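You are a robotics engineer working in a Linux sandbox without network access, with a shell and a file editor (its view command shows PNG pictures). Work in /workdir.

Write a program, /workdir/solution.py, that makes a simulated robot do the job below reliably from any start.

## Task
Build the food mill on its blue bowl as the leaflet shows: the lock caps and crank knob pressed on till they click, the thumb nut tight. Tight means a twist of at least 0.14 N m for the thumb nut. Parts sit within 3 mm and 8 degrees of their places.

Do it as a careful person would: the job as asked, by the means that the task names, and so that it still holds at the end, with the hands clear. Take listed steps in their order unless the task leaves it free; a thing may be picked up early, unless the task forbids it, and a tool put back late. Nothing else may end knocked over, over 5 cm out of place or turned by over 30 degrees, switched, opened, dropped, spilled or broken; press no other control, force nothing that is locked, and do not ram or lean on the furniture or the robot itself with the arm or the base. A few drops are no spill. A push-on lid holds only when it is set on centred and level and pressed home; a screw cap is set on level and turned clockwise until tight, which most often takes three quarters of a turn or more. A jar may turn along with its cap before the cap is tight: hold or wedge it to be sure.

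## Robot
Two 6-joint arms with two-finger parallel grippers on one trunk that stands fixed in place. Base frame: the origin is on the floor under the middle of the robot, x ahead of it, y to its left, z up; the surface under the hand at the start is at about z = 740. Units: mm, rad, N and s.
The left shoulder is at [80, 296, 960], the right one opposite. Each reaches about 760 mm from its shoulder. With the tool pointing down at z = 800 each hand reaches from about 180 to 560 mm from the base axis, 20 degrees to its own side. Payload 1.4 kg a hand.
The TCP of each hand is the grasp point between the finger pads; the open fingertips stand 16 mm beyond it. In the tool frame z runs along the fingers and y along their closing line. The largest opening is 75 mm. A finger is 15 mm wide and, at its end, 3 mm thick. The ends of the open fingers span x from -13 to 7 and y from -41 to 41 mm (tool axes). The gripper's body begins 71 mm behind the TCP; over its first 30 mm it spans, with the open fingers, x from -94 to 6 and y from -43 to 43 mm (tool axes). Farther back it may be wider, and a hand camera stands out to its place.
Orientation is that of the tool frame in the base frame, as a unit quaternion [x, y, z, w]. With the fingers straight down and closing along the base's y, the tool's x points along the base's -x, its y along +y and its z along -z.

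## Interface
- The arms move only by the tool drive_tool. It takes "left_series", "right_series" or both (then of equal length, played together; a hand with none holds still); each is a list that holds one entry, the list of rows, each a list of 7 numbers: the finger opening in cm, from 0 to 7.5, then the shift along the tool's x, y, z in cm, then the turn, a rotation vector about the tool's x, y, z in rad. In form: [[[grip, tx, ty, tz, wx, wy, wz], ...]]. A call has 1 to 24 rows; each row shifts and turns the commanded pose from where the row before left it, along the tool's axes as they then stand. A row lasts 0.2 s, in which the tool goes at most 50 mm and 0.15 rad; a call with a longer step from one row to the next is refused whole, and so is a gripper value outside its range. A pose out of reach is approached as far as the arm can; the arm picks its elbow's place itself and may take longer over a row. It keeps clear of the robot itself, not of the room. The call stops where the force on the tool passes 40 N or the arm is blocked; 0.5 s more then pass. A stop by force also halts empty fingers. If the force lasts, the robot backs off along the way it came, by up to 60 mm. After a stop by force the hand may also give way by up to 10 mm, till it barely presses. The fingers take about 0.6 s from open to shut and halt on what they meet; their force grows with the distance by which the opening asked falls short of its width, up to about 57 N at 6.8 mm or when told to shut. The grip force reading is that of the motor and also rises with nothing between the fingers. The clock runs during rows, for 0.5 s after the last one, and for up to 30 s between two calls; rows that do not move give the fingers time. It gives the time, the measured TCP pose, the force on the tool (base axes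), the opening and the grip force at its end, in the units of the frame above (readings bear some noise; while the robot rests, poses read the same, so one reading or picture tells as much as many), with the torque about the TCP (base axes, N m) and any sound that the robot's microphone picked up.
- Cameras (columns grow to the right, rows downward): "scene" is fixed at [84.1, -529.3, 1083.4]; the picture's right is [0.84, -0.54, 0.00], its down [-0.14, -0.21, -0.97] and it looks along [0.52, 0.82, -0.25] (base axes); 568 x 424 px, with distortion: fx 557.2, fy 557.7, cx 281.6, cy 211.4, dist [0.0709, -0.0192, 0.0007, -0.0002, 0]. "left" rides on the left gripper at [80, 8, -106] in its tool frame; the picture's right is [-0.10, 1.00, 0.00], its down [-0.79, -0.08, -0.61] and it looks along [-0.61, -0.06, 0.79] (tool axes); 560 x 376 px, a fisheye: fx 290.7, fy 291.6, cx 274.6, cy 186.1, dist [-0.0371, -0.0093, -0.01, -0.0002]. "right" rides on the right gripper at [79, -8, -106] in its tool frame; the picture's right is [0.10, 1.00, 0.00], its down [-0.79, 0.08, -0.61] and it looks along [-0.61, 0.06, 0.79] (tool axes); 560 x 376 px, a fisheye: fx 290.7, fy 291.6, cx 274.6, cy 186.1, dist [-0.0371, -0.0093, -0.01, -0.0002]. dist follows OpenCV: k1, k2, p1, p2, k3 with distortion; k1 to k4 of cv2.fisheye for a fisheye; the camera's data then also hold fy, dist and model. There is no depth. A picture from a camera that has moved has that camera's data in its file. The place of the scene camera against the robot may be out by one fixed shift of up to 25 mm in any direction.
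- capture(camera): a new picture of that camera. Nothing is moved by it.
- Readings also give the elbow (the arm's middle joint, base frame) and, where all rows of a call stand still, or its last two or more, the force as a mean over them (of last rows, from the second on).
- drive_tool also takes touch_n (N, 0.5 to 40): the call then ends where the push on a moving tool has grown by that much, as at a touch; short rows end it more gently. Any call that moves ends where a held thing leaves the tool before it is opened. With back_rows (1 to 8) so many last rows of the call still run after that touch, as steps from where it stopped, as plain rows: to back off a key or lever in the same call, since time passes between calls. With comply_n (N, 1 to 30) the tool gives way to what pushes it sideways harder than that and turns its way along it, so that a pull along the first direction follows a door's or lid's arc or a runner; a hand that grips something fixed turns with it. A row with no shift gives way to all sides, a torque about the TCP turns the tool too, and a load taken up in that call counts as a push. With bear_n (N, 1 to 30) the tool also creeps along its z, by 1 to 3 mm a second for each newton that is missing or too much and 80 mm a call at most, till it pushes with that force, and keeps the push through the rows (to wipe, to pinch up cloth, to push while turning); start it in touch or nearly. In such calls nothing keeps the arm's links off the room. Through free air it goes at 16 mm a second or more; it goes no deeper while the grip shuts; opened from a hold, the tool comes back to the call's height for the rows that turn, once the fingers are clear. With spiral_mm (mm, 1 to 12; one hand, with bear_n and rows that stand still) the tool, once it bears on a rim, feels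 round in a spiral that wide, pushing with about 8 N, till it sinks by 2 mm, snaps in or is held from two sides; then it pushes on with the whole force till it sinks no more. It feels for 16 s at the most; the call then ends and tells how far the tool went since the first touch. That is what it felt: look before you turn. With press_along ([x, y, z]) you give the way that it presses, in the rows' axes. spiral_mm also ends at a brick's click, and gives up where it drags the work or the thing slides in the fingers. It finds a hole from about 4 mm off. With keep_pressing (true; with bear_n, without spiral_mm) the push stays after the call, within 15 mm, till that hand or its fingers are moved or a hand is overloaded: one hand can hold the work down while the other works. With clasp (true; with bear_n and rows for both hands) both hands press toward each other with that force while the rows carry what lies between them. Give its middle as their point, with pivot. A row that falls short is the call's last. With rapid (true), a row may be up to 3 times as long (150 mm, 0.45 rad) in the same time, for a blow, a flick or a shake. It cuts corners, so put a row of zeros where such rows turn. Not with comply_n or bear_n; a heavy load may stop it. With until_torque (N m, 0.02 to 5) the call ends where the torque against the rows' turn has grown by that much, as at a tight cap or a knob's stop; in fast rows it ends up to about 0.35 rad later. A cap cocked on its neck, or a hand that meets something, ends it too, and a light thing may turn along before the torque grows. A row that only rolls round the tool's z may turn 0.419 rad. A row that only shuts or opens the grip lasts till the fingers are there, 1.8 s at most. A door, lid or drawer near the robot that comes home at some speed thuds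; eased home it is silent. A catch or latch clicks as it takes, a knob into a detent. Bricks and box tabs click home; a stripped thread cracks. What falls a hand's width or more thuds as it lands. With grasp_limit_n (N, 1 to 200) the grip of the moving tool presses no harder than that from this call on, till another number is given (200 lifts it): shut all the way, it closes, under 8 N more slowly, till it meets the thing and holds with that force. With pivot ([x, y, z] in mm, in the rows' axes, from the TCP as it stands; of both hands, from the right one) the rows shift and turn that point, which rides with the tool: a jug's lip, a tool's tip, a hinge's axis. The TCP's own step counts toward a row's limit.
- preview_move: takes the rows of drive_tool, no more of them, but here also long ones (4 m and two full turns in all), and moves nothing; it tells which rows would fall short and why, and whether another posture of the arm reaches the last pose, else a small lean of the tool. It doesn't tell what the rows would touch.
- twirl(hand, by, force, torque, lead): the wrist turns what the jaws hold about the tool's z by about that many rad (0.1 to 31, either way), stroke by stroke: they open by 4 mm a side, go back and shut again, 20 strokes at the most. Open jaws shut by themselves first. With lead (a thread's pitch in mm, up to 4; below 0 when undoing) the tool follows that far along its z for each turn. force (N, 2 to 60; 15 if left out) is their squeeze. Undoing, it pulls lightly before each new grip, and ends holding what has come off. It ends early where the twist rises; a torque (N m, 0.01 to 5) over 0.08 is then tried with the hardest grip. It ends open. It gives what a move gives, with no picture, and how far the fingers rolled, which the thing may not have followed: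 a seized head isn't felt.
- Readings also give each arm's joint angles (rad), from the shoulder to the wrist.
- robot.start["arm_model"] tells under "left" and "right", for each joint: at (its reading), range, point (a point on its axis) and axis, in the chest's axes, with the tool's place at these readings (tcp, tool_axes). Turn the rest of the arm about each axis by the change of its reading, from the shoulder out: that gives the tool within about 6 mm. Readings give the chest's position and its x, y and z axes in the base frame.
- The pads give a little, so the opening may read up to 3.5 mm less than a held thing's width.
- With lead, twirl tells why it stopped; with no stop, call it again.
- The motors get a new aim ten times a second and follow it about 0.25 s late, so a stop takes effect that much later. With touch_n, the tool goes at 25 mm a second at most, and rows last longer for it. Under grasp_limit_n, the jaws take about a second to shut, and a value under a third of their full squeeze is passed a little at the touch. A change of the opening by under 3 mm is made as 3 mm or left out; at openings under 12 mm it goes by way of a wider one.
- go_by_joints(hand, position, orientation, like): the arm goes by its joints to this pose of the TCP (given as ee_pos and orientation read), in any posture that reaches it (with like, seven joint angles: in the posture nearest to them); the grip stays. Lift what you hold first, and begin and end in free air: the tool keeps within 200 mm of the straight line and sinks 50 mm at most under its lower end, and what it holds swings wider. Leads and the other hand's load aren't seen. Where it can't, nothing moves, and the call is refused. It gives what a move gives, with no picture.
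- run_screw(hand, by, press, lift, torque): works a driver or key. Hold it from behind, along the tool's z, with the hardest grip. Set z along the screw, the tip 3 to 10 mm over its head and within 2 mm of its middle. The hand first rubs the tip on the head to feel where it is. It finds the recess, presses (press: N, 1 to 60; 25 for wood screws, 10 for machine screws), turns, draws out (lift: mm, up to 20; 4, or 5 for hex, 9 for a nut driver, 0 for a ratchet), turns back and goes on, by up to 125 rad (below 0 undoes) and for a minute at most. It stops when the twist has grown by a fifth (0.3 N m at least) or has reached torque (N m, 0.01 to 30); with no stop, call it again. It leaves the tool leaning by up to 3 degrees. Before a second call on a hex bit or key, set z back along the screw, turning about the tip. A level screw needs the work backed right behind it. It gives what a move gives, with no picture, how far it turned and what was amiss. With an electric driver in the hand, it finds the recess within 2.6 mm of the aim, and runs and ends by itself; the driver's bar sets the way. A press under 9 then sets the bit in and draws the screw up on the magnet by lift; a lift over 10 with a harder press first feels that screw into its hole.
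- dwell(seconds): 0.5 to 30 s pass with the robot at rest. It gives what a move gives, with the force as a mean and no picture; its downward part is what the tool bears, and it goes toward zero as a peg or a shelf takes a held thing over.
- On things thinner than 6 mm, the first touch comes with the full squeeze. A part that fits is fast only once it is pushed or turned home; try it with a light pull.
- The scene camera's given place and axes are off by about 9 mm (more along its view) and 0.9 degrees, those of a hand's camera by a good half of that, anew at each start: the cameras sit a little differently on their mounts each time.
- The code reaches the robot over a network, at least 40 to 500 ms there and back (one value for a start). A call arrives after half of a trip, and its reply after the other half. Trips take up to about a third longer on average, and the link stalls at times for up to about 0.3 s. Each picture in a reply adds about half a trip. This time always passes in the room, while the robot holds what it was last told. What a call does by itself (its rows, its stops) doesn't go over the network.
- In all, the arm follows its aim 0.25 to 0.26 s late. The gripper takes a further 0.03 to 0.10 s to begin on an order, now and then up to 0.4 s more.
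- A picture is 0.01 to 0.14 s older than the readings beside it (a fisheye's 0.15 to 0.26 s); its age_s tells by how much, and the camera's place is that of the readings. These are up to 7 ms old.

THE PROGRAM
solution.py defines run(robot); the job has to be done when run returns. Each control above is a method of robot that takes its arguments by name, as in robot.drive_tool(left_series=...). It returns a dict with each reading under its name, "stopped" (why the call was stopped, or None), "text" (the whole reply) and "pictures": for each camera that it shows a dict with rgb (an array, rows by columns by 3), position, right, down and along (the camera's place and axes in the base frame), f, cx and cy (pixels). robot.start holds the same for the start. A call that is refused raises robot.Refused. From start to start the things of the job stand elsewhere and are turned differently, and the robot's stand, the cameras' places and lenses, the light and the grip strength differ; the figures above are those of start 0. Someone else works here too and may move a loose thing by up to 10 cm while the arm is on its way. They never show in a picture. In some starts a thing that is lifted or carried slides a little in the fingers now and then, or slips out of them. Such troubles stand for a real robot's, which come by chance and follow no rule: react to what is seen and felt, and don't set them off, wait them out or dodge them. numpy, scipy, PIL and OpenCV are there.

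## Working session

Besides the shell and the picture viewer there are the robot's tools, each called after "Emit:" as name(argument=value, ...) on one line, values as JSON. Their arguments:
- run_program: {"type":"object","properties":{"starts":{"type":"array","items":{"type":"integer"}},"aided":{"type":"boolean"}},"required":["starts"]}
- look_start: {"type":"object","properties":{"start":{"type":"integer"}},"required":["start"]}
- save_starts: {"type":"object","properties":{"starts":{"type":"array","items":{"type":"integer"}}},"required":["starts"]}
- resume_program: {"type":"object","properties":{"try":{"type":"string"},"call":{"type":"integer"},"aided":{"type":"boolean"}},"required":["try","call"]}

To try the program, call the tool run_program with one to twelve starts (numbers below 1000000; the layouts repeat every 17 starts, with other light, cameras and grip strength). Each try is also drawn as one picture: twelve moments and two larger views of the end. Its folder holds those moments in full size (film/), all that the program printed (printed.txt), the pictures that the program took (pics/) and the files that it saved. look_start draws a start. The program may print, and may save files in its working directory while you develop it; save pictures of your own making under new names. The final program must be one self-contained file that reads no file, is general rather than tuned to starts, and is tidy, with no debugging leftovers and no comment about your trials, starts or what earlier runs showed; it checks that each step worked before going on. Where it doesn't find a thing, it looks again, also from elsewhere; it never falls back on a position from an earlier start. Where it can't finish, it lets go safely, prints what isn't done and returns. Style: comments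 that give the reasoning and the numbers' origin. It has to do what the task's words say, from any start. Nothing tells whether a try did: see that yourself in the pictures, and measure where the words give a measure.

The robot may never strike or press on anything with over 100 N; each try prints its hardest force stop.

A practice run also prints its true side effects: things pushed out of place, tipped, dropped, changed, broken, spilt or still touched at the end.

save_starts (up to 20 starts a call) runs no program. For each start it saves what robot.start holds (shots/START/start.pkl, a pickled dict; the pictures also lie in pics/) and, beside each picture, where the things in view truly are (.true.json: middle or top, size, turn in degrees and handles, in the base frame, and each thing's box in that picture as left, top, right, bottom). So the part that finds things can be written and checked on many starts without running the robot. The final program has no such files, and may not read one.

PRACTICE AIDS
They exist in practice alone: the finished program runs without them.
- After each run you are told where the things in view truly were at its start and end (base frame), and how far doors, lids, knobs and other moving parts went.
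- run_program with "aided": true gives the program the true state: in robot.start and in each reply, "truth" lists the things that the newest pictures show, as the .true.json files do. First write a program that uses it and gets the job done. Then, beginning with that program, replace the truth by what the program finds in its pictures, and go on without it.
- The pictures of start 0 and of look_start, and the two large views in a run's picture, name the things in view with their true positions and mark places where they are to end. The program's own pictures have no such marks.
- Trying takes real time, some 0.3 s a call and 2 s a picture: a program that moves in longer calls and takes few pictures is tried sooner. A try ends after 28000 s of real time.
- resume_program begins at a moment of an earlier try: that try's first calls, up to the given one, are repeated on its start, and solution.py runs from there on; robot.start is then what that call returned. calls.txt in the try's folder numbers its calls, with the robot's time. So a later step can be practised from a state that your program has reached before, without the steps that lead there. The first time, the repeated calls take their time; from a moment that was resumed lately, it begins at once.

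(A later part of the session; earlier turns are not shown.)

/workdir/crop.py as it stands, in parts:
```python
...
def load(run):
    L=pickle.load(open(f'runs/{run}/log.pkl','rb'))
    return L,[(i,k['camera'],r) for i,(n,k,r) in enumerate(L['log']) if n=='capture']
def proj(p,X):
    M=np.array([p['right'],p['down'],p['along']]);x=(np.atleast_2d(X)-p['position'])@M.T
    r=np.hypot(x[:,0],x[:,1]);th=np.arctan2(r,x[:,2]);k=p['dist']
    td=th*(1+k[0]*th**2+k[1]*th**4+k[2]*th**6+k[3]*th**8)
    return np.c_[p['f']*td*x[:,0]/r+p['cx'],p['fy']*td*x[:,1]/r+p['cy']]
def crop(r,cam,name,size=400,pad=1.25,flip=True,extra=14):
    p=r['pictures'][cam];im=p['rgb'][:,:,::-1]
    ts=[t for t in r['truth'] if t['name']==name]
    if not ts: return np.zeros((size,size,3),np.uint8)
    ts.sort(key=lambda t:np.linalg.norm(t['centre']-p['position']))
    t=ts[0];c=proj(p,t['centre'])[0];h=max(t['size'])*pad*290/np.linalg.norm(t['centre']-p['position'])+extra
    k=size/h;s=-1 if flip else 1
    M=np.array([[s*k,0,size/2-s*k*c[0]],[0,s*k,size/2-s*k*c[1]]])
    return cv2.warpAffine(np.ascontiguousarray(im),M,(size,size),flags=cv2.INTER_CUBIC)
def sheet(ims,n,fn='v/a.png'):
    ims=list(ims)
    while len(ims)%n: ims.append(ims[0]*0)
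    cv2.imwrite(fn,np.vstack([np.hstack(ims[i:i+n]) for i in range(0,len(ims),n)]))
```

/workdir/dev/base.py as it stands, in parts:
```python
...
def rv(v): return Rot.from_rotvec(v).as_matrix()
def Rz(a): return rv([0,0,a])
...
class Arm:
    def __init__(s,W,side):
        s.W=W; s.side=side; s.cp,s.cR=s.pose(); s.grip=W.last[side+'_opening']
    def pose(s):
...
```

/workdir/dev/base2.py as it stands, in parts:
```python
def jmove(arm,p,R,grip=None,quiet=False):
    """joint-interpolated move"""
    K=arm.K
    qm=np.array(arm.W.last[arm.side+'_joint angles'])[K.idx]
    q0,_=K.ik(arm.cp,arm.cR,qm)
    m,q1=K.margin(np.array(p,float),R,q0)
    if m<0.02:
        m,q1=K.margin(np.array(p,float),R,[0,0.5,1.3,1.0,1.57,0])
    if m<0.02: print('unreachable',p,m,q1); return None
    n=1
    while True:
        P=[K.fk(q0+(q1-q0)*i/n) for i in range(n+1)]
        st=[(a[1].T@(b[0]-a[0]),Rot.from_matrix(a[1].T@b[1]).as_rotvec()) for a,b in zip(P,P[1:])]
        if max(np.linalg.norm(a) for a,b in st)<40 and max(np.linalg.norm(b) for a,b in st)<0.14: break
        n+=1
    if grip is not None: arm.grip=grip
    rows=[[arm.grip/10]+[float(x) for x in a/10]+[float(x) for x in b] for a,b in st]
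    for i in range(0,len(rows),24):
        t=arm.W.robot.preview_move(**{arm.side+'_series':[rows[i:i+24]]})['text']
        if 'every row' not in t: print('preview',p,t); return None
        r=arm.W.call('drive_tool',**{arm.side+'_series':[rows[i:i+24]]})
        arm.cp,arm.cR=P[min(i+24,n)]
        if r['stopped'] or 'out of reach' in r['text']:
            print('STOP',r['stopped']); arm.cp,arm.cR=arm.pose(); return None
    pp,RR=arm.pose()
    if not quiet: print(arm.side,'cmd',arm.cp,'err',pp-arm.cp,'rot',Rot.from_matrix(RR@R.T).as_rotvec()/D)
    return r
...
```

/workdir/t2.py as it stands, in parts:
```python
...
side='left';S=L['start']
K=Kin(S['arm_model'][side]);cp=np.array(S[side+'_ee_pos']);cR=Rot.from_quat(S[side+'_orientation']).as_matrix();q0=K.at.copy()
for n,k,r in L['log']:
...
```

View /workdir/v/a.png

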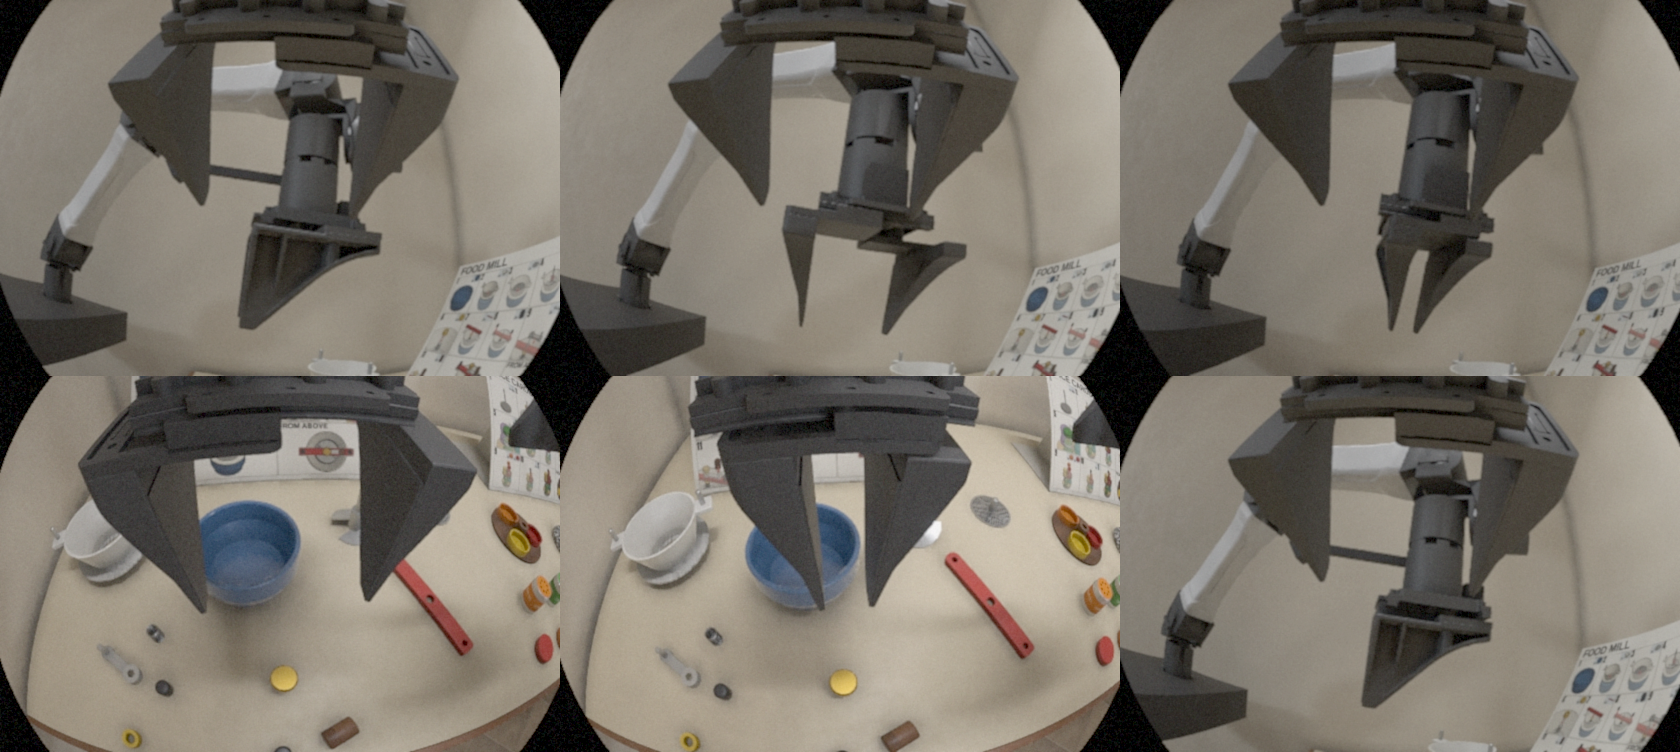

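```bash
cd /workdir; cat > dev/geo.py <<'E'
def unit(v):
    v=np.asarray(v,float); return v/np.maximum(np.linalg.norm(v,axis=-1,keepdims=True),1e-12)
def frame(R=None,p=(0,0,0)):
    T=np.eye(4); T[:3,3]=p
    if R is not None: T[:3,:3]=R
    return T
def inv(T): return frame(T[:3,:3].T,-T[:3,:3].T@T[:3,3])
def apply(T,X): return np.asarray(X,float)@T[:3,:3].T+T[:3,3]
class Lathe:
    def __init__(s,profile,at=(0,0),smooth=()):
        s.P=np.array(profile,float); s.at=np.array([at[0],at[1],0.]); s.smooth=smooth
        s.A=s.P; s.B=np.roll(s.P,-1,0); k=(s.A[:,0]+s.B[:,0])>1e-6; s.A=s.A[k]; s.B=s.B[k]
    def edges(s,eye,gap):
        e=eye-s.at; X=[];T=[]
        az=np.arctan2(e[1],e[0]); rho=np.hypot(e[0],e[1])
        for i,(r,z) in enumerate(s.P):
            if r<0.5 or i in s.smooth: continue
            n=int(np.clip(2*np.pi*round(r+.499)/gap,12,72)); a=(np.arange(n)+.5)*2*np.pi/n+az
            X.append(np.c_[r*np.cos(a),r*np.sin(a),np.full(n,z)]); T.append(np.c_[-np.sin(a),np.cos(a),np.zeros(n)])
        for (r0,z0),(r1,z1) in zip(s.A,s.B):
            if z1-z0<1.5: continue
            c=(r0+(e[2]-z0)*(r1-r0)/(z1-z0))/max(rho,1e-6)
            if abs(c)>=1: continue
            n=max(1,int(round((z1-z0)/gap))); t=(np.arange(n)+.5)/n
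            for a in (az+np.arccos(c),az-np.arccos(c)):
                p0=np.array([r0*np.cos(a),r0*np.sin(a),z0]); p1=np.array([r1*np.cos(a),r1*np.sin(a),z1])
                X.append(p0+t[:,None]*(p1-p0)); T.append(np.tile(unit(p1-p0),(n,1)))
        return np.vstack(X)+s.at,np.vstack(T)
    def blocks(s,O,Dv,near=0.4):
        O=O-s.at; r0,z0=s.A.T; r1,z1=s.B.T; flat=np.abs(z1-z0)<1e-6
        ox,oy,oz=[O[:,i:i+1] for i in range(3)]; dx,dy,dz=[Dv[:,i:i+1] for i in range(3)]
        hit=np.zeros(len(O),bool)
        with np.errstate(all='ignore'):
            t=(z0[flat]-oz)/dz; r=np.hypot(ox+t*dx,oy+t*dy)
            hit|=((t>near)&((r-r0[flat])*(r-r1[flat])<0)).any(1)
            r0,z0,r1,z1=r0[~flat],z0[~flat],r1[~flat],z1[~flat]
            k=(r1-r0)/(z1-z0); m=r0+k*(oz-z0); n=k*dz
            a=dx*dx+dy*dy-n*n; b=ox*dx+oy*dy-m*n; c=ox*ox+oy*oy-m*m; root=np.sqrt(b*b-a*c)
            for t in ((-b+root)/a,(-b-root)/a):
                z=oz+t*dz; hit|=((t>near)&((z-z0)*(z-z1)<0)).any(1)
        return hit
class Prism:
    def __init__(s,outline,z0,z1,holes=()):
        s.P=np.array(outline,float); s.z=(z0,z1); s.holes=holes
        s.E=np.roll(s.P,-1,0)-s.P; s.N=unit(np.c_[s.E[:,1],-s.E[:,0]])
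    def edges(s,eye,gap):
        X=[];T=[]
        def line(a,b):
            a=np.array(a);b=np.array(b); n=max(1,int(round(round(np.linalg.norm(b-a))/gap)))
            X.append(a+((np.arange(n)+.5)/n)[:,None]*(b-a)); T.append(np.tile(unit(b-a),(n,1)))
        for p,e in zip(s.P,s.E):
            for z in s.z: line([*p,z],[*(p+e),z])
            line([*p,s.z[0]],[*p,s.z[1]])
        for x,y,r in s.holes:
            a=np.arange(16)*np.pi/8
            X.append(np.c_[x+r*np.cos(a),y+r*np.sin(a),np.full(16,s.z[1])]); T.append(np.c_[-np.sin(a),np.cos(a),0*a])
        return np.vstack(X),np.vstack(T)
    def blocks(s,O,Dv,near=0.4):
        N=np.vstack([np.c_[s.N,np.zeros(len(s.N))],[0,0,1],[0,0,-1]]); d=np.r_[(s.N*s.P).sum(1),s.z[1],-s.z[0]]
        return convex_blocks(N,d,O,Dv,near)
def convex_blocks(N,d,O,Dv,near):
    gap=d-O@N.T; rate=Dv@N.T; rate=np.where(np.abs(rate)<1e-9,1e-9,rate); t=gap/rate
    t_in=np.where(rate<0,t,-np.inf).max(1); t_out=np.where(rate>0,t,np.inf).min(1)
    return t_out>np.maximum(t_in,0)+near
def box(x0,x1,y,z0,z1,holes=()): return Prism([(x0,-y),(x1,-y),(x1,y),(x0,y)],z0,z1,holes)
def rod(r,z0,z1,at=(0,0)): return Lathe([(0,z0),(r,z0),(r,z1),(0,z1)],at)
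def ring(ri,ro,z0,z1,at=(0,0)): return Lathe([(ri,z0),(ro,z0),(ro,z1),(ri,z1)],at)
class View:
    def __init__(s,pic,side,reading):
        s.pic=pic; s.side=side; s.rgb=pic['rgb']; s.f=np.array([pic['f'],pic['fy']]); s.c=np.array([pic['cx'],pic['cy']]); s.k=np.array(pic['dist'])
        s.img=cv2.GaussianBlur(s.rgb.astype(np.float32),(0,0),0.6)
        s.read=frame(Rot.from_matrix(np.array([pic['right'],pic['down'],pic['along']]).T).as_matrix(),pic['position'])
        s.T=s.read.copy(); s.q=np.array(reading[side+'_joint angles'])[[0,1,3,4,5,6]]; s.opening=reading[side+'_opening']
        s.tool=frame(Rot.from_quat(reading[side+'_orientation']).as_matrix(),reading[side+'_ee_pos'])
        s.mask=None
    def pix(s,x):
        r=np.maximum(np.hypot(x[...,0],x[...,1]),1e-9); th=np.arctan2(r,x[...,2]); t2=np.minimum(th,1.25)**2; k=s.k
        return x[...,:2]*(th*(1+t2*(k[0]+t2*(k[1]+t2*(k[2]+t2*k[3]))))/r)[...,None]*s.f+s.c
    def project(s,X): return s.pix(apply(inv(s.T),X))
    def rays(s,uv):
        m=(np.asarray(uv,float)-s.c)/s.f; rd=np.maximum(np.linalg.norm(m,axis=-1),1e-9); th=rd.copy(); k=s.k
        for _ in range(8):
            t2=np.minimum(th,1.25)**2; th=rd/(1+t2*(k[0]+t2*(k[1]+t2*(k[2]+t2*k[3]))))
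        return np.concatenate([m*(np.sin(th)/rd)[...,None],np.cos(th)[...,None]],-1)
    def sample(s,uv,img=None):
        uv=np.asarray(uv,np.float32); sh=uv.shape[:-1]; img=s.img if img is None else img
        f=uv.reshape(-1,2); n=len(f); pad=(-n)%1000; f=np.vstack([f,np.zeros((pad,2),np.float32)]).reshape(-1,1000,2)
        o=cv2.remap(img,f,None,cv2.INTER_LINEAR,borderMode=cv2.BORDER_REPLICATE)
        return o.reshape((-1,)+img.shape[2:])[:n].reshape(sh+img.shape[2:])
    def free(s,uv):
        h,w=s.rgb.shape[:2]; u=np.round(uv).astype(int)
        ok=(u[...,0]>2)&(u[...,0]<w-3)&(u[...,1]>2)&(u[...,1]<h-3)&(np.linalg.norm(uv-s.c,axis=-1)<272)
        if s.mask is not None: ok&=s.mask[np.clip(u[...,1],0,h-1),np.clip(u[...,0],0,w-1)]==0
        return ok
def edge_profile(v,uv,n,reach):
    s=np.arange(-reach-1,reach+1.01,0.5); t=n[:,::-1]*[1,-1]
    P=uv[:,None]+s[None,:,None]*n[:,None]
    prof=(v.sample(P)+v.sample(P+1.2*t[:,None])+v.sample(P-1.2*t[:,None]))/3
    g=np.linalg.norm(prof[:,2:]-prof[:,:-2],axis=2)
    return s[1:-1],g,prof.mean((1,2))
def match_edges(v,uv,n,reach):
    s,g,lum=edge_profile(v,uv,n,reach)
    peak=(g[:,1:-1]>=g[:,:-2])&(g[:,1:-1]>g[:,2:])
    sc=np.where(peak,np.sqrt(g[:,1:-1])*np.exp(-0.5*(s[1:-1]/(0.6*reach))**2),0)
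    j=sc.argmax(1)+1; i=np.arange(len(j)); a,b,c=g[i,j-1],g[i,j],g[i,j+1]
    off=s[j]+0.25*(a-c)/np.minimum(a-2*b+c,-1e-6)
    w=np.clip((b/(lum+20)-0.025)/0.06,0,1)*(sc.max(1)>0)
    return np.where(w>0,off,0),w
E
cat > dev/cal0.py <<'E'
for f in ('base','kin','geo'): exec(open(f'/workdir/dev/{f}.py').read())
def load_views(run):
    L=pickle.load(open(f'/workdir/runs/{run}/log.pkl','rb')); last=dict(L['start']); V=[]; T={}
    def addT(r):
        for t in r.get('truth',[]): T[(t['name'],tuple(t['centre']))]=t
    addT(last)
    for n,k,r in L['log']:
        last.update(r)
        if n=='capture':
            v=View(r['pictures'][k['camera']],k['camera'],last); v.truth=r.get('truth'); v.last=dict(last); V.append(v); addT(r)
    return L,V,list(T.values())
def crude_mask(v):
    m=np.zeros(v.rgb.shape[:2],np.uint8); Tc=inv(v.read)@v.tool; o=v.opening/2
    for sg in (1,-1):
        P=np.array([[x,sg*(o+y),z] for x,y,z in [(8,0,17),(-14,0,17),(8,4,17),(-14,4,17),(8,0,-66),(8,28,-62),(-60,0,-40),(-60,20,-40)]])
        P=np.vstack([a+(b-a)*t for a in P for b in P for t in (0,.25,.5)])
        cv2.fillConvexPoly(m,cv2.convexHull(np.int32(v.pix(apply(Tc,P)))),1)
    e=v.pix(apply(Tc,[[-94,y,-62] for y in np.linspace(-70,70,9)])); e=np.vstack([e,[[520,380],[60,380]]])
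    cv2.fillPoly(m,[np.int32(e)],1)
    v.mask=cv2.dilate(m,np.ones((23,23),np.uint8))
def visible_edges(v,things,k,gap=None):
    shape,T=things[k]; eye=apply(inv(T),v.T[:3,3]); gap=gap or max(1.0,np.linalg.norm(eye)/290*4)
    E=[s.edges(eye,gap) for s in shape]; X=np.vstack([e[0] for e in E]); Tn=np.vstack([e[1] for e in E])
    Xw=apply(T,X); uv=v.project(Xw); idx=np.flatnonzero(v.free(uv)&(apply(inv(v.T),Xw)[:,2]>10))
    d=unit(v.T[:3,3]-Xw)
    for j,(sh,Tj) in enumerate(things):
        if not len(idx): break
        if j!=k and np.linalg.norm(np.cross(unit(Tj[:3,3]-v.T[:3,3]),unit(T[:3,3]-v.T[:3,3])))>0.6: continue
        O=apply(inv(Tj),Xw[idx]); Dv=d[idx]@Tj[:3,:3]; hit=np.zeros(len(idx),bool)
        for s in sh: hit|=s.blocks(O,Dv)
        idx=idx[~hit]
    t=v.project(Xw[idx]+0.1*Tn[idx]@T[:3,:3].T)-uv[idx]; n=unit(t)[:,::-1]*[1,-1]
    return X[idx],uv[idx],n,idx,gap
def draw(v,things,k=2,marks=None):
    im=cv2.resize(np.uint8(255*(v.rgb[:,:,::-1]/255)**0.75),None,fx=k,fy=k,interpolation=cv2.INTER_CUBIC)
    for j in range(len(things)):
        X,uv,n,_,_=visible_edges(v,things,j)
        for p in uv: cv2.circle(im,tuple(np.int32(((p+.5)*k-.5)*8)),6,(0,255,0),-1,cv2.LINE_AA,3)
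    return im
def truth_pose(t,h):
    R=Rz(t['yaw']*D)
    return frame(R,[t['centre'][0],t['centre'][1],740.])
def fit_camera(v,things,coarse=True):
    if coarse:
        E=[visible_edges(v,things,j) for j in range(len(things))]
        Xw=np.vstack([apply(things[j][1],e[0]) for j,e in enumerate(E)]); n=np.vstack([e[2] for e in E]); x=apply(inv(v.T),Xw)
        if len(x)<60: return 0
        b=cv2.GaussianBlur(np.log(v.img+15),(0,0),1.5); G=np.dstack([cv2.Sobel(b,-1,1,0),cv2.Sobel(b,-1,0,1)])
        gx=np.ascontiguousarray(G[...,:3]);gy=np.ascontiguousarray(G[...,3:])
        sel=np.random.default_rng(0).permutation(len(x))[:300]; x=x[sel];n=n[sel]
        g=np.array([[a,b,c] for a in np.arange(-6,6.1,.5) for b in np.arange(-5,5.1,.5) for c in (-3,-1.5,0,1.5,3)])*D
        Rs=Rot.from_rotvec(g).as_matrix(); uv=v.pix(np.einsum('kij,nj->kni',Rs,x))
        sc=(np.minimum(np.linalg.norm(v.sample(uv,gx)*n[:,:1]+v.sample(uv,gy)*n[:,1:],axis=2),1.0)*v.free(uv)).sum(1)
        v.T=v.T@frame(Rs[sc.argmax()].T)
    for reach in (7,5,4,3,2,2):
        E=[visible_edges(v,things,j) for j in range(len(things))]
        Xw=np.vstack([apply(things[j][1],e[0]) for j,e in enumerate(E)]); n=np.vstack([e[2] for e in E]); uv=np.vstack([e[1] for e in E])
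        if len(uv)<40: return 0
        off,w=match_edges(v,uv,n,reach); m=uv+off[:,None]*n
        for it in range(4):
            x=apply(inv(v.T),Xw); r=((v.pix(x)-m)*n).sum(1)
            Jx=np.stack([((v.pix(x+0.01*e)-v.pix(x))*n).sum(1)/0.01 for e in np.eye(3)],1)
            J=np.c_[-Jx,np.cross(Jx,x)]; ww=w/(1+(r/(reach/4))**2)
            H=J.T@(J*ww[:,None])+np.diag([1e-2]*3+[100]*3); d=-np.linalg.solve(H,J.T@(ww*r))
            v.T=v.T@frame(rv(d[3:]),d[:3])
    v.cov=np.linalg.inv(H); v.good=(w*(np.abs(r)<0.7)).sum()/len(w)
    return v.good
E
cat > t3.py <<'E'
exec(open('dev/cal0.py').read())
SH={'mill bowl':[Lathe([(0,0),(48,0),(61,32),(63,62),(59,62),(57,33),(45,5),(0,5)],smooth=(1,2,5,6))],
 'lock cap':[rod(8.5,0,17)],'spring collar':[ring(6,11,0,10)],'mill bridge':[box(-84,84,11,0,10,[(0,0,6.5),(74,0,4),(-74,0,4)])],
 'thumb nut':[Lathe([(0,0),(7.5,0),(7.5,12),(13.3,12),(13.3,22),(0,22)])],'sieve disc':[Lathe([(0,0),(38,0),(38,3),(4.5,3),(4.5,29),(0,29)])],'rotor spring':[ring(6,7.6,0,20)]}
L,V,T=load_views('006_start11')
things=[(SH[t['name']],truth_pose(t,0)) for t in T if t['name'] in SH]
ims=[]
for v in V[:90:8]:
    t0=time.time();crude_mask(v); g=fit_camera(v,things); E=inv(v.read)@v.T
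    print(v.side,round(g,2),E[:3,3],Rot.from_matrix(E[:3,:3]).as_rotvec()/D,round(time.time()-t0,2)); ims.append(draw(v,things,1))
from crop import sheet
sheet(ims[:9],3)
E
python3 t3.py
```

```text
left 0.55 [-0.17  7.37  9.77] [ 2.06  0.73 -2.52] 0.36
left 0.59 [0.08 7.41 4.01] [ 1.86  0.72 -3.8 ] 0.24
left 0.65 [3.11 7.93 9.69] [ 3.11  1.57 -0.61] 0.22
left 0.51 [-4.12  5.9   6.34] [ 1.38  0.04 -2.66] 0.26
left 0.44 [1.72 6.01 8.95] [0.44 2.46 1.17] 0.24
left 0.59 [0.31 2.23 6.14] [ 0.43  0.28 -4.61] 0.24
right 0.67 [-2.74 -5.63 -6.83] [0.74 0.35 0.09] 0.23
right 0.58 [-9.5  -4.83 -5.83] [ 1.45  0.52 -1.26] 0.26
right 0.53 [-6.7  -6.29 -6.91] [ 0.78  0.77 -0.08] 0.27
right 0.61 [-7.19 -2.92 -2.02] [ 0.17 -0.42 -1.28] 0.24
right 0.64 [-7.94 -3.34 -5.68] [0.68 1.23 0.31] 0.25
right 0.65 [-7.92 -0.89 -5.03] [ 0.91  0.12 -1.2 ] 0.2
```

View /workdir/v/a.png

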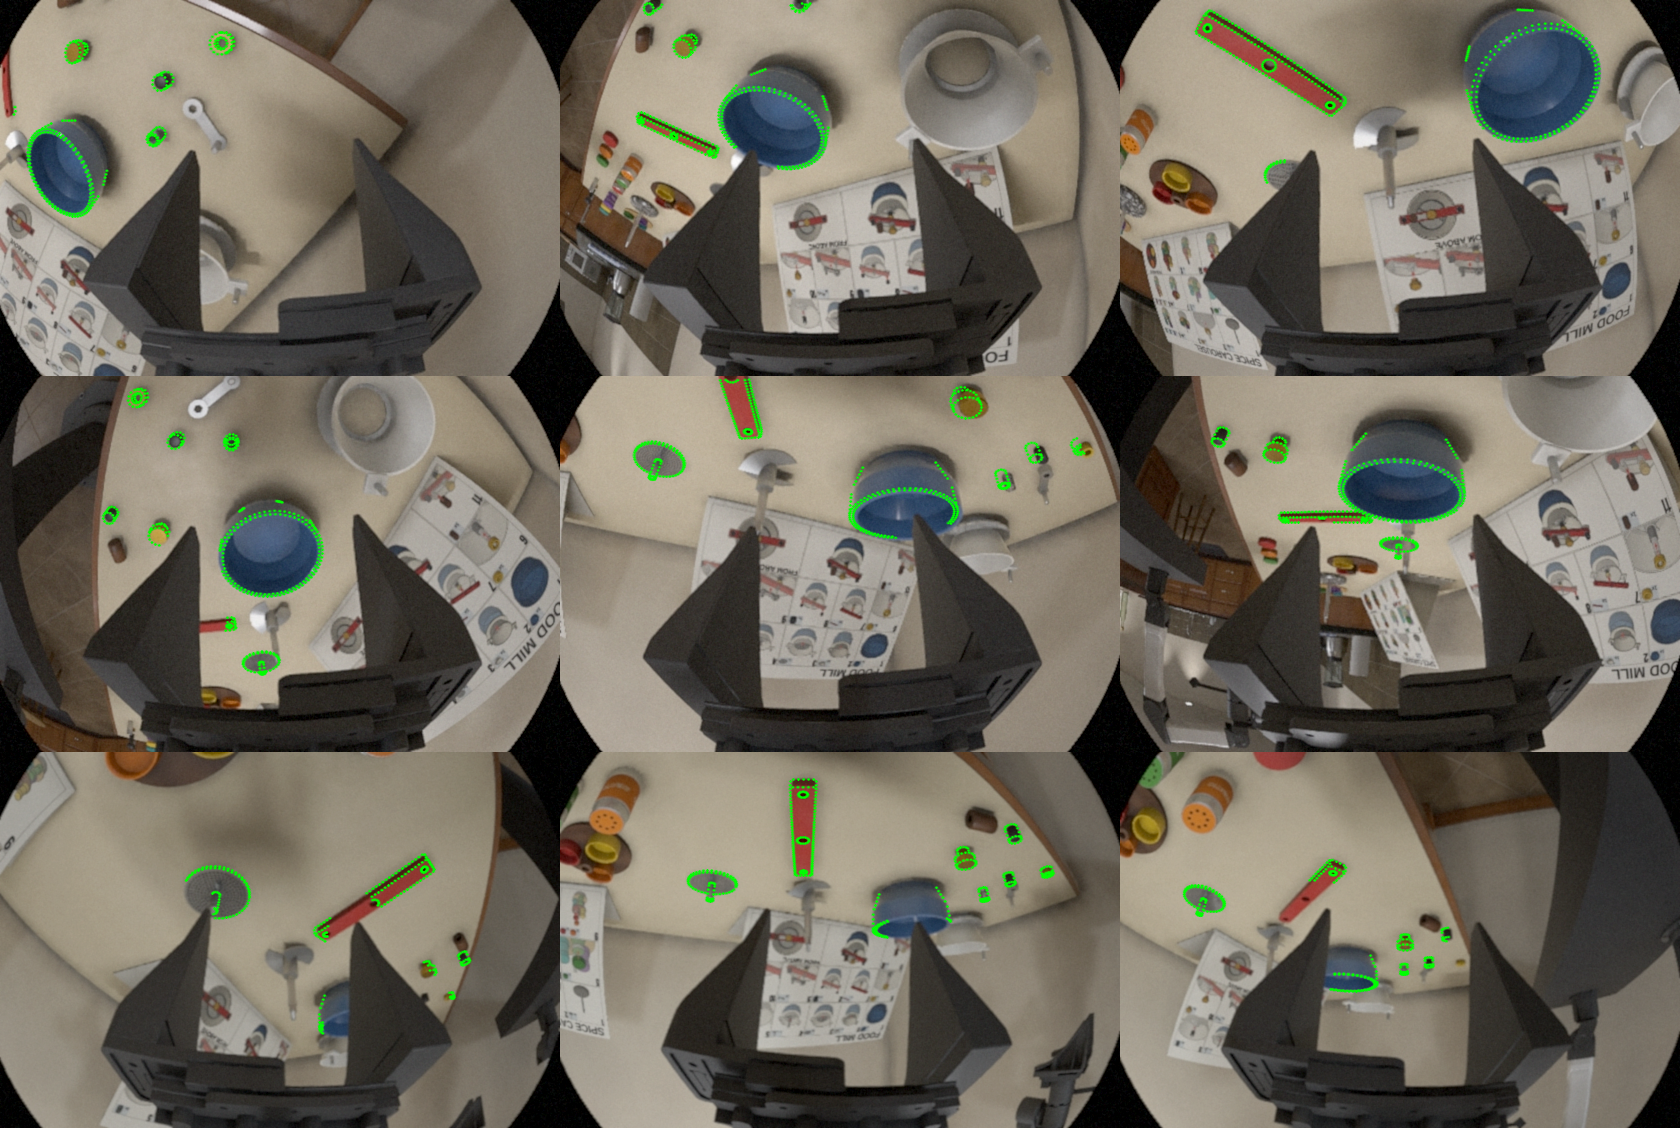

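```bash
cd /workdir; cat >> dev/cal0.py <<'E'
def plane_view(v,origin,ex,ey,xr,yr,k,grid=10,gamma=0.7):
    xs=np.arange(xr[0],xr[1],1/k); ys=np.arange(yr[1],yr[0],-1/k)
    P=np.array(origin)+xs[None,:,None]*np.array(ex)+ys[:,None,None]*np.array(ey)
    uv=v.project(P).astype(np.float32)
    im=cv2.remap(np.ascontiguousarray(v.rgb[:,:,::-1]),uv,None,cv2.INTER_CUBIC)
    im=np.uint8(255*np.clip(im/np.percentile(im,99.5),0,1)**gamma); ov=im.copy()
    for x in np.arange(np.ceil(xr[0]/grid)*grid,xr[1],grid):
        u=int((x-xr[0])*k); cv2.line(ov,(u,0),(u,len(ys)),(255,255,0),1); cv2.putText(im,'%g'%x,(u+1,10),0,.35,(0,0,255));cv2.putText(ov,'%g'%x,(u+1,10),0,.35,(0,0,255))
    for y in np.arange(np.ceil(yr[0]/grid)*grid,yr[1],grid):
        u=int((yr[1]-y)*k); cv2.line(ov,(0,u),(len(xs),u),(255,255,0),1); cv2.putText(im,'%g'%y,(1,u-1),0,.35,(0,0,255));cv2.putText(ov,'%g'%y,(1,u-1),0,.35,(0,0,255))
    return cv2.addWeighted(im,.75,ov,.25,0)
def side_view(v,c,xr,yr,k,grid=10):
    d=unit((v.T[:3,3]-c)*[1,1,0]); return plane_view(v,c,np.cross([0,0,1],d),[0,0,1],xr,yr,k,grid)
E
cat > t4.py <<'E'
exec(open('t3.py').read().split("L,V,T=")[0])
from crop import sheet
L,V,T=load_views('005_start0')
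Tn={t['name']:t for t in T if t['centre'][:2]!=[480,228]}
Tn['mill bowl']=[t for t in L['start']['truth'] if t['name']=='mill bowl'][0]
L6,V6,T6=load_views('006_start0')
things=[(SH[t['name']],truth_pose(t,0)) for t in T6 if t['name'] in SH]
E=[]
for v in V6[:90]:
    crude_mask(v); g=fit_camera(v,things); v.g=g
for name,xr,yr,k in (('mill hopper',(-95,95),(-15,100),3.6),('mill bowl',(-95,95),(-15,100),3.6)):
    c=truth_pose(Tn[name],0)[:3,3]
    cand=[v for v in V6[:90] if v.g>.45 and v.free(v.project(c+np.array([[0,0,0],[0,0,70],[0,60,70],[0,-60,70]]))).all()]
    cand.sort(key=lambda v:(v.T[2,3]-740)/np.linalg.norm((v.T[:3,3]-c)[:2])+np.linalg.norm(v.T[:3,3]-c)/400)
    E+=[side_view(v,c,xr,yr,k) for v in cand[:2]]
# close side views with the mean error of the far ones
Em=[inv(v.read)@v.T for v in V6[:45] if v.g>.5]
Em=frame(Rot.from_matrix([e[:3,:3] for e in Em]).mean().as_matrix(),np.mean([e[:3,3] for e in Em],0)); print(Em)
v=V[2]; v.T=v.read@Em; E.append(side_view(v,truth_pose(Tn['mill hopper'],0)[:3,3],(-95,95),(-15,100),3.6))
v=V[15]; v.T=v.read@Em; E.append(side_view(v,np.array([480,228,740.]),(-95,95),(-15,100),3.6))
sheet(E,2)
E
python3 t4.py
```

```text
[[ 1.   -0.01  0.03 -3.99]
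 [ 0.01  1.   -0.01 -1.87]
 [-0.03  0.01  1.   -7.94]
 [ 0.    0.    0.    1.  ]]
```

View /workdir/v/a.png

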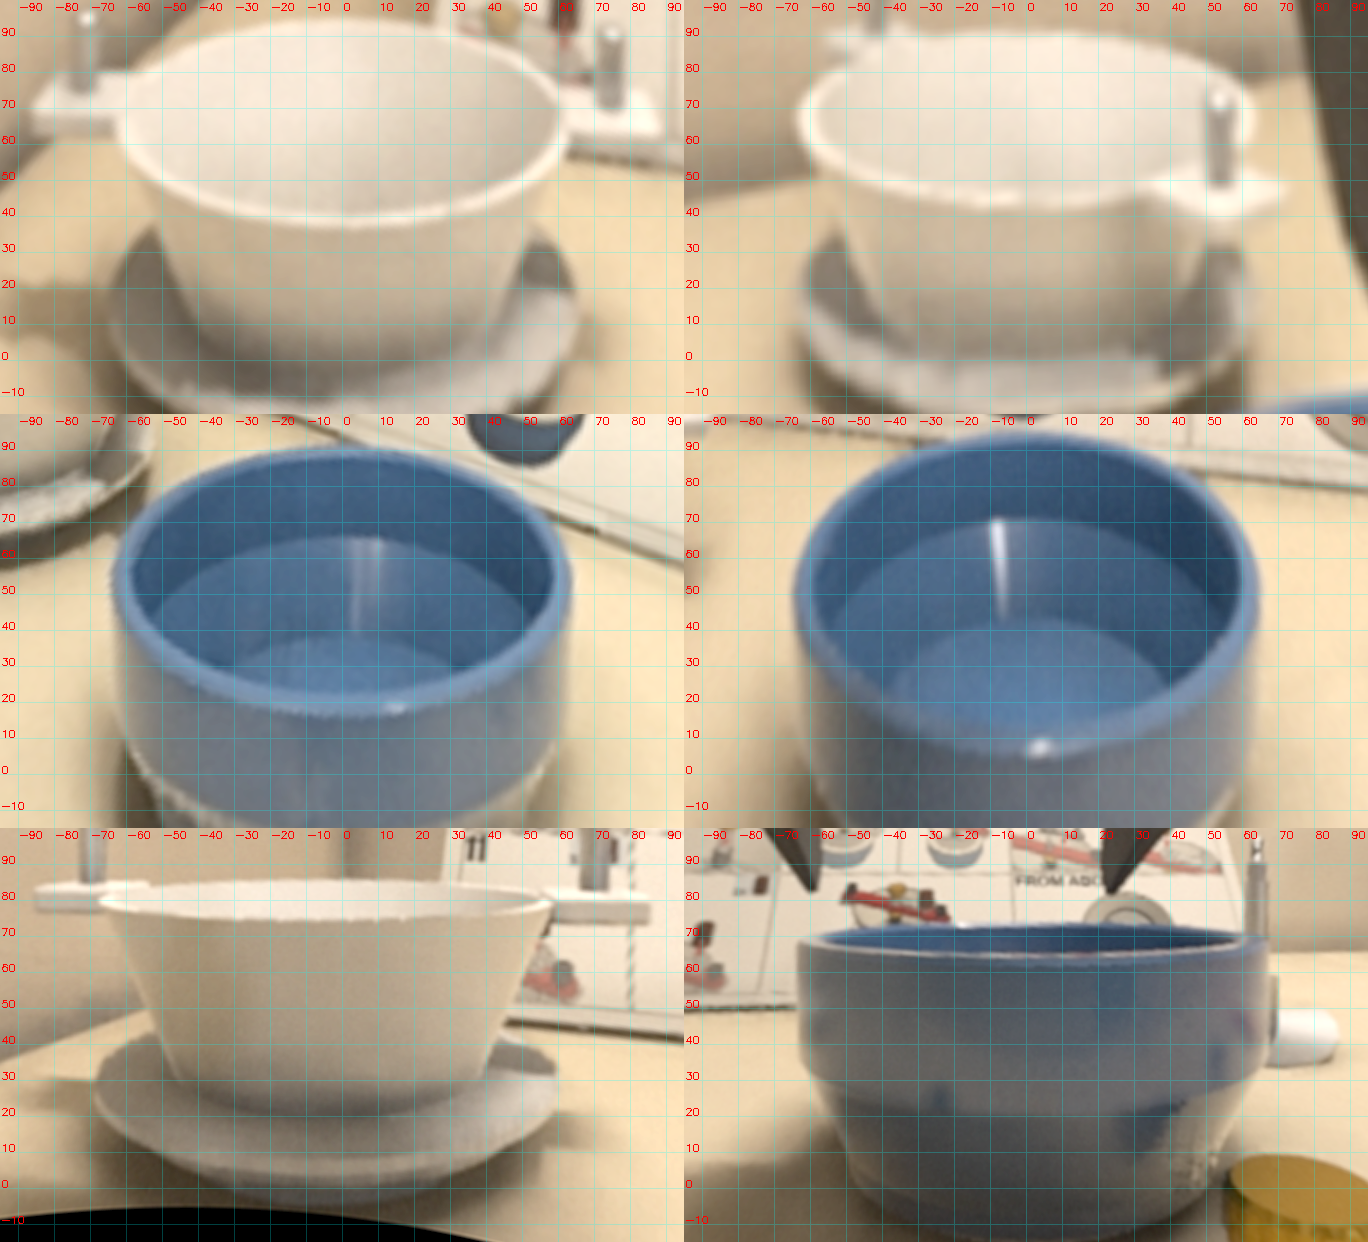

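```bash
cd /workdir; cat > t5.py <<'E'
exec(open('t3.py').read().split("L,V,T=")[0])
from crop import sheet
L,V,T=load_views('005_start0')
Tn={t['name']:t for t in L['start']['truth']}
Em=frame(rv([0.01,0.03,0.01]),[-4,-2,-8])
for v in V: 
    if v.side=='left': v.T=v.read@Em
c=lambda n:truth_pose(Tn[n],0)[:3,3]
E=[side_view(V[17],c('mill rotor'),(-45,45),(-10,120),5),side_view(V[18],c('mill rotor'),(-22.5,22.5),(55,120),10,5),side_view(V[21],c('mill rotor'),(-22.5,22.5),(55,120),10,5)]
r1=np.hstack([e[:650,:450] for e in E])
y=Tn['mill crank']['yaw']*D;ex=np.array([np.cos(y),np.sin(y),0]);ey=np.cross([0,0,1],ex)
E=[plane_view(V[4],c('mill crank'),ex,[0,0,1],(-45,45),(-20,45),5),plane_view(V[3],c('mill crank')+[0,0,9],ex,ey,(-45,45),(-32.5,32.5),5),side_view(V[19],c('sieve disc'),(-45,45),(-20,45),5)]
r2=np.hstack([e[:325,:450] for e in E])
E=[side_view(V[11],c('thumb nut'),(-22.5,22.5),(0,40),10,5),side_view(V[15],c('thumb nut'),(-22.5,22.5),(-5,35),10,5),plane_view(V[12],c('crank knob')+[0,0,11],Rz(-149*D)@[1,0,0],Rz(-149*D)@[0,1,0],(-22.5,22.5),(-20,20),10,5)]
r3=np.hstack([e[:400,:450] for e in E])
cv2.imwrite('v/a.png',np.vstack([r1,r2,r3]))
E
python3 t5.py
```

```text
(no output)
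```

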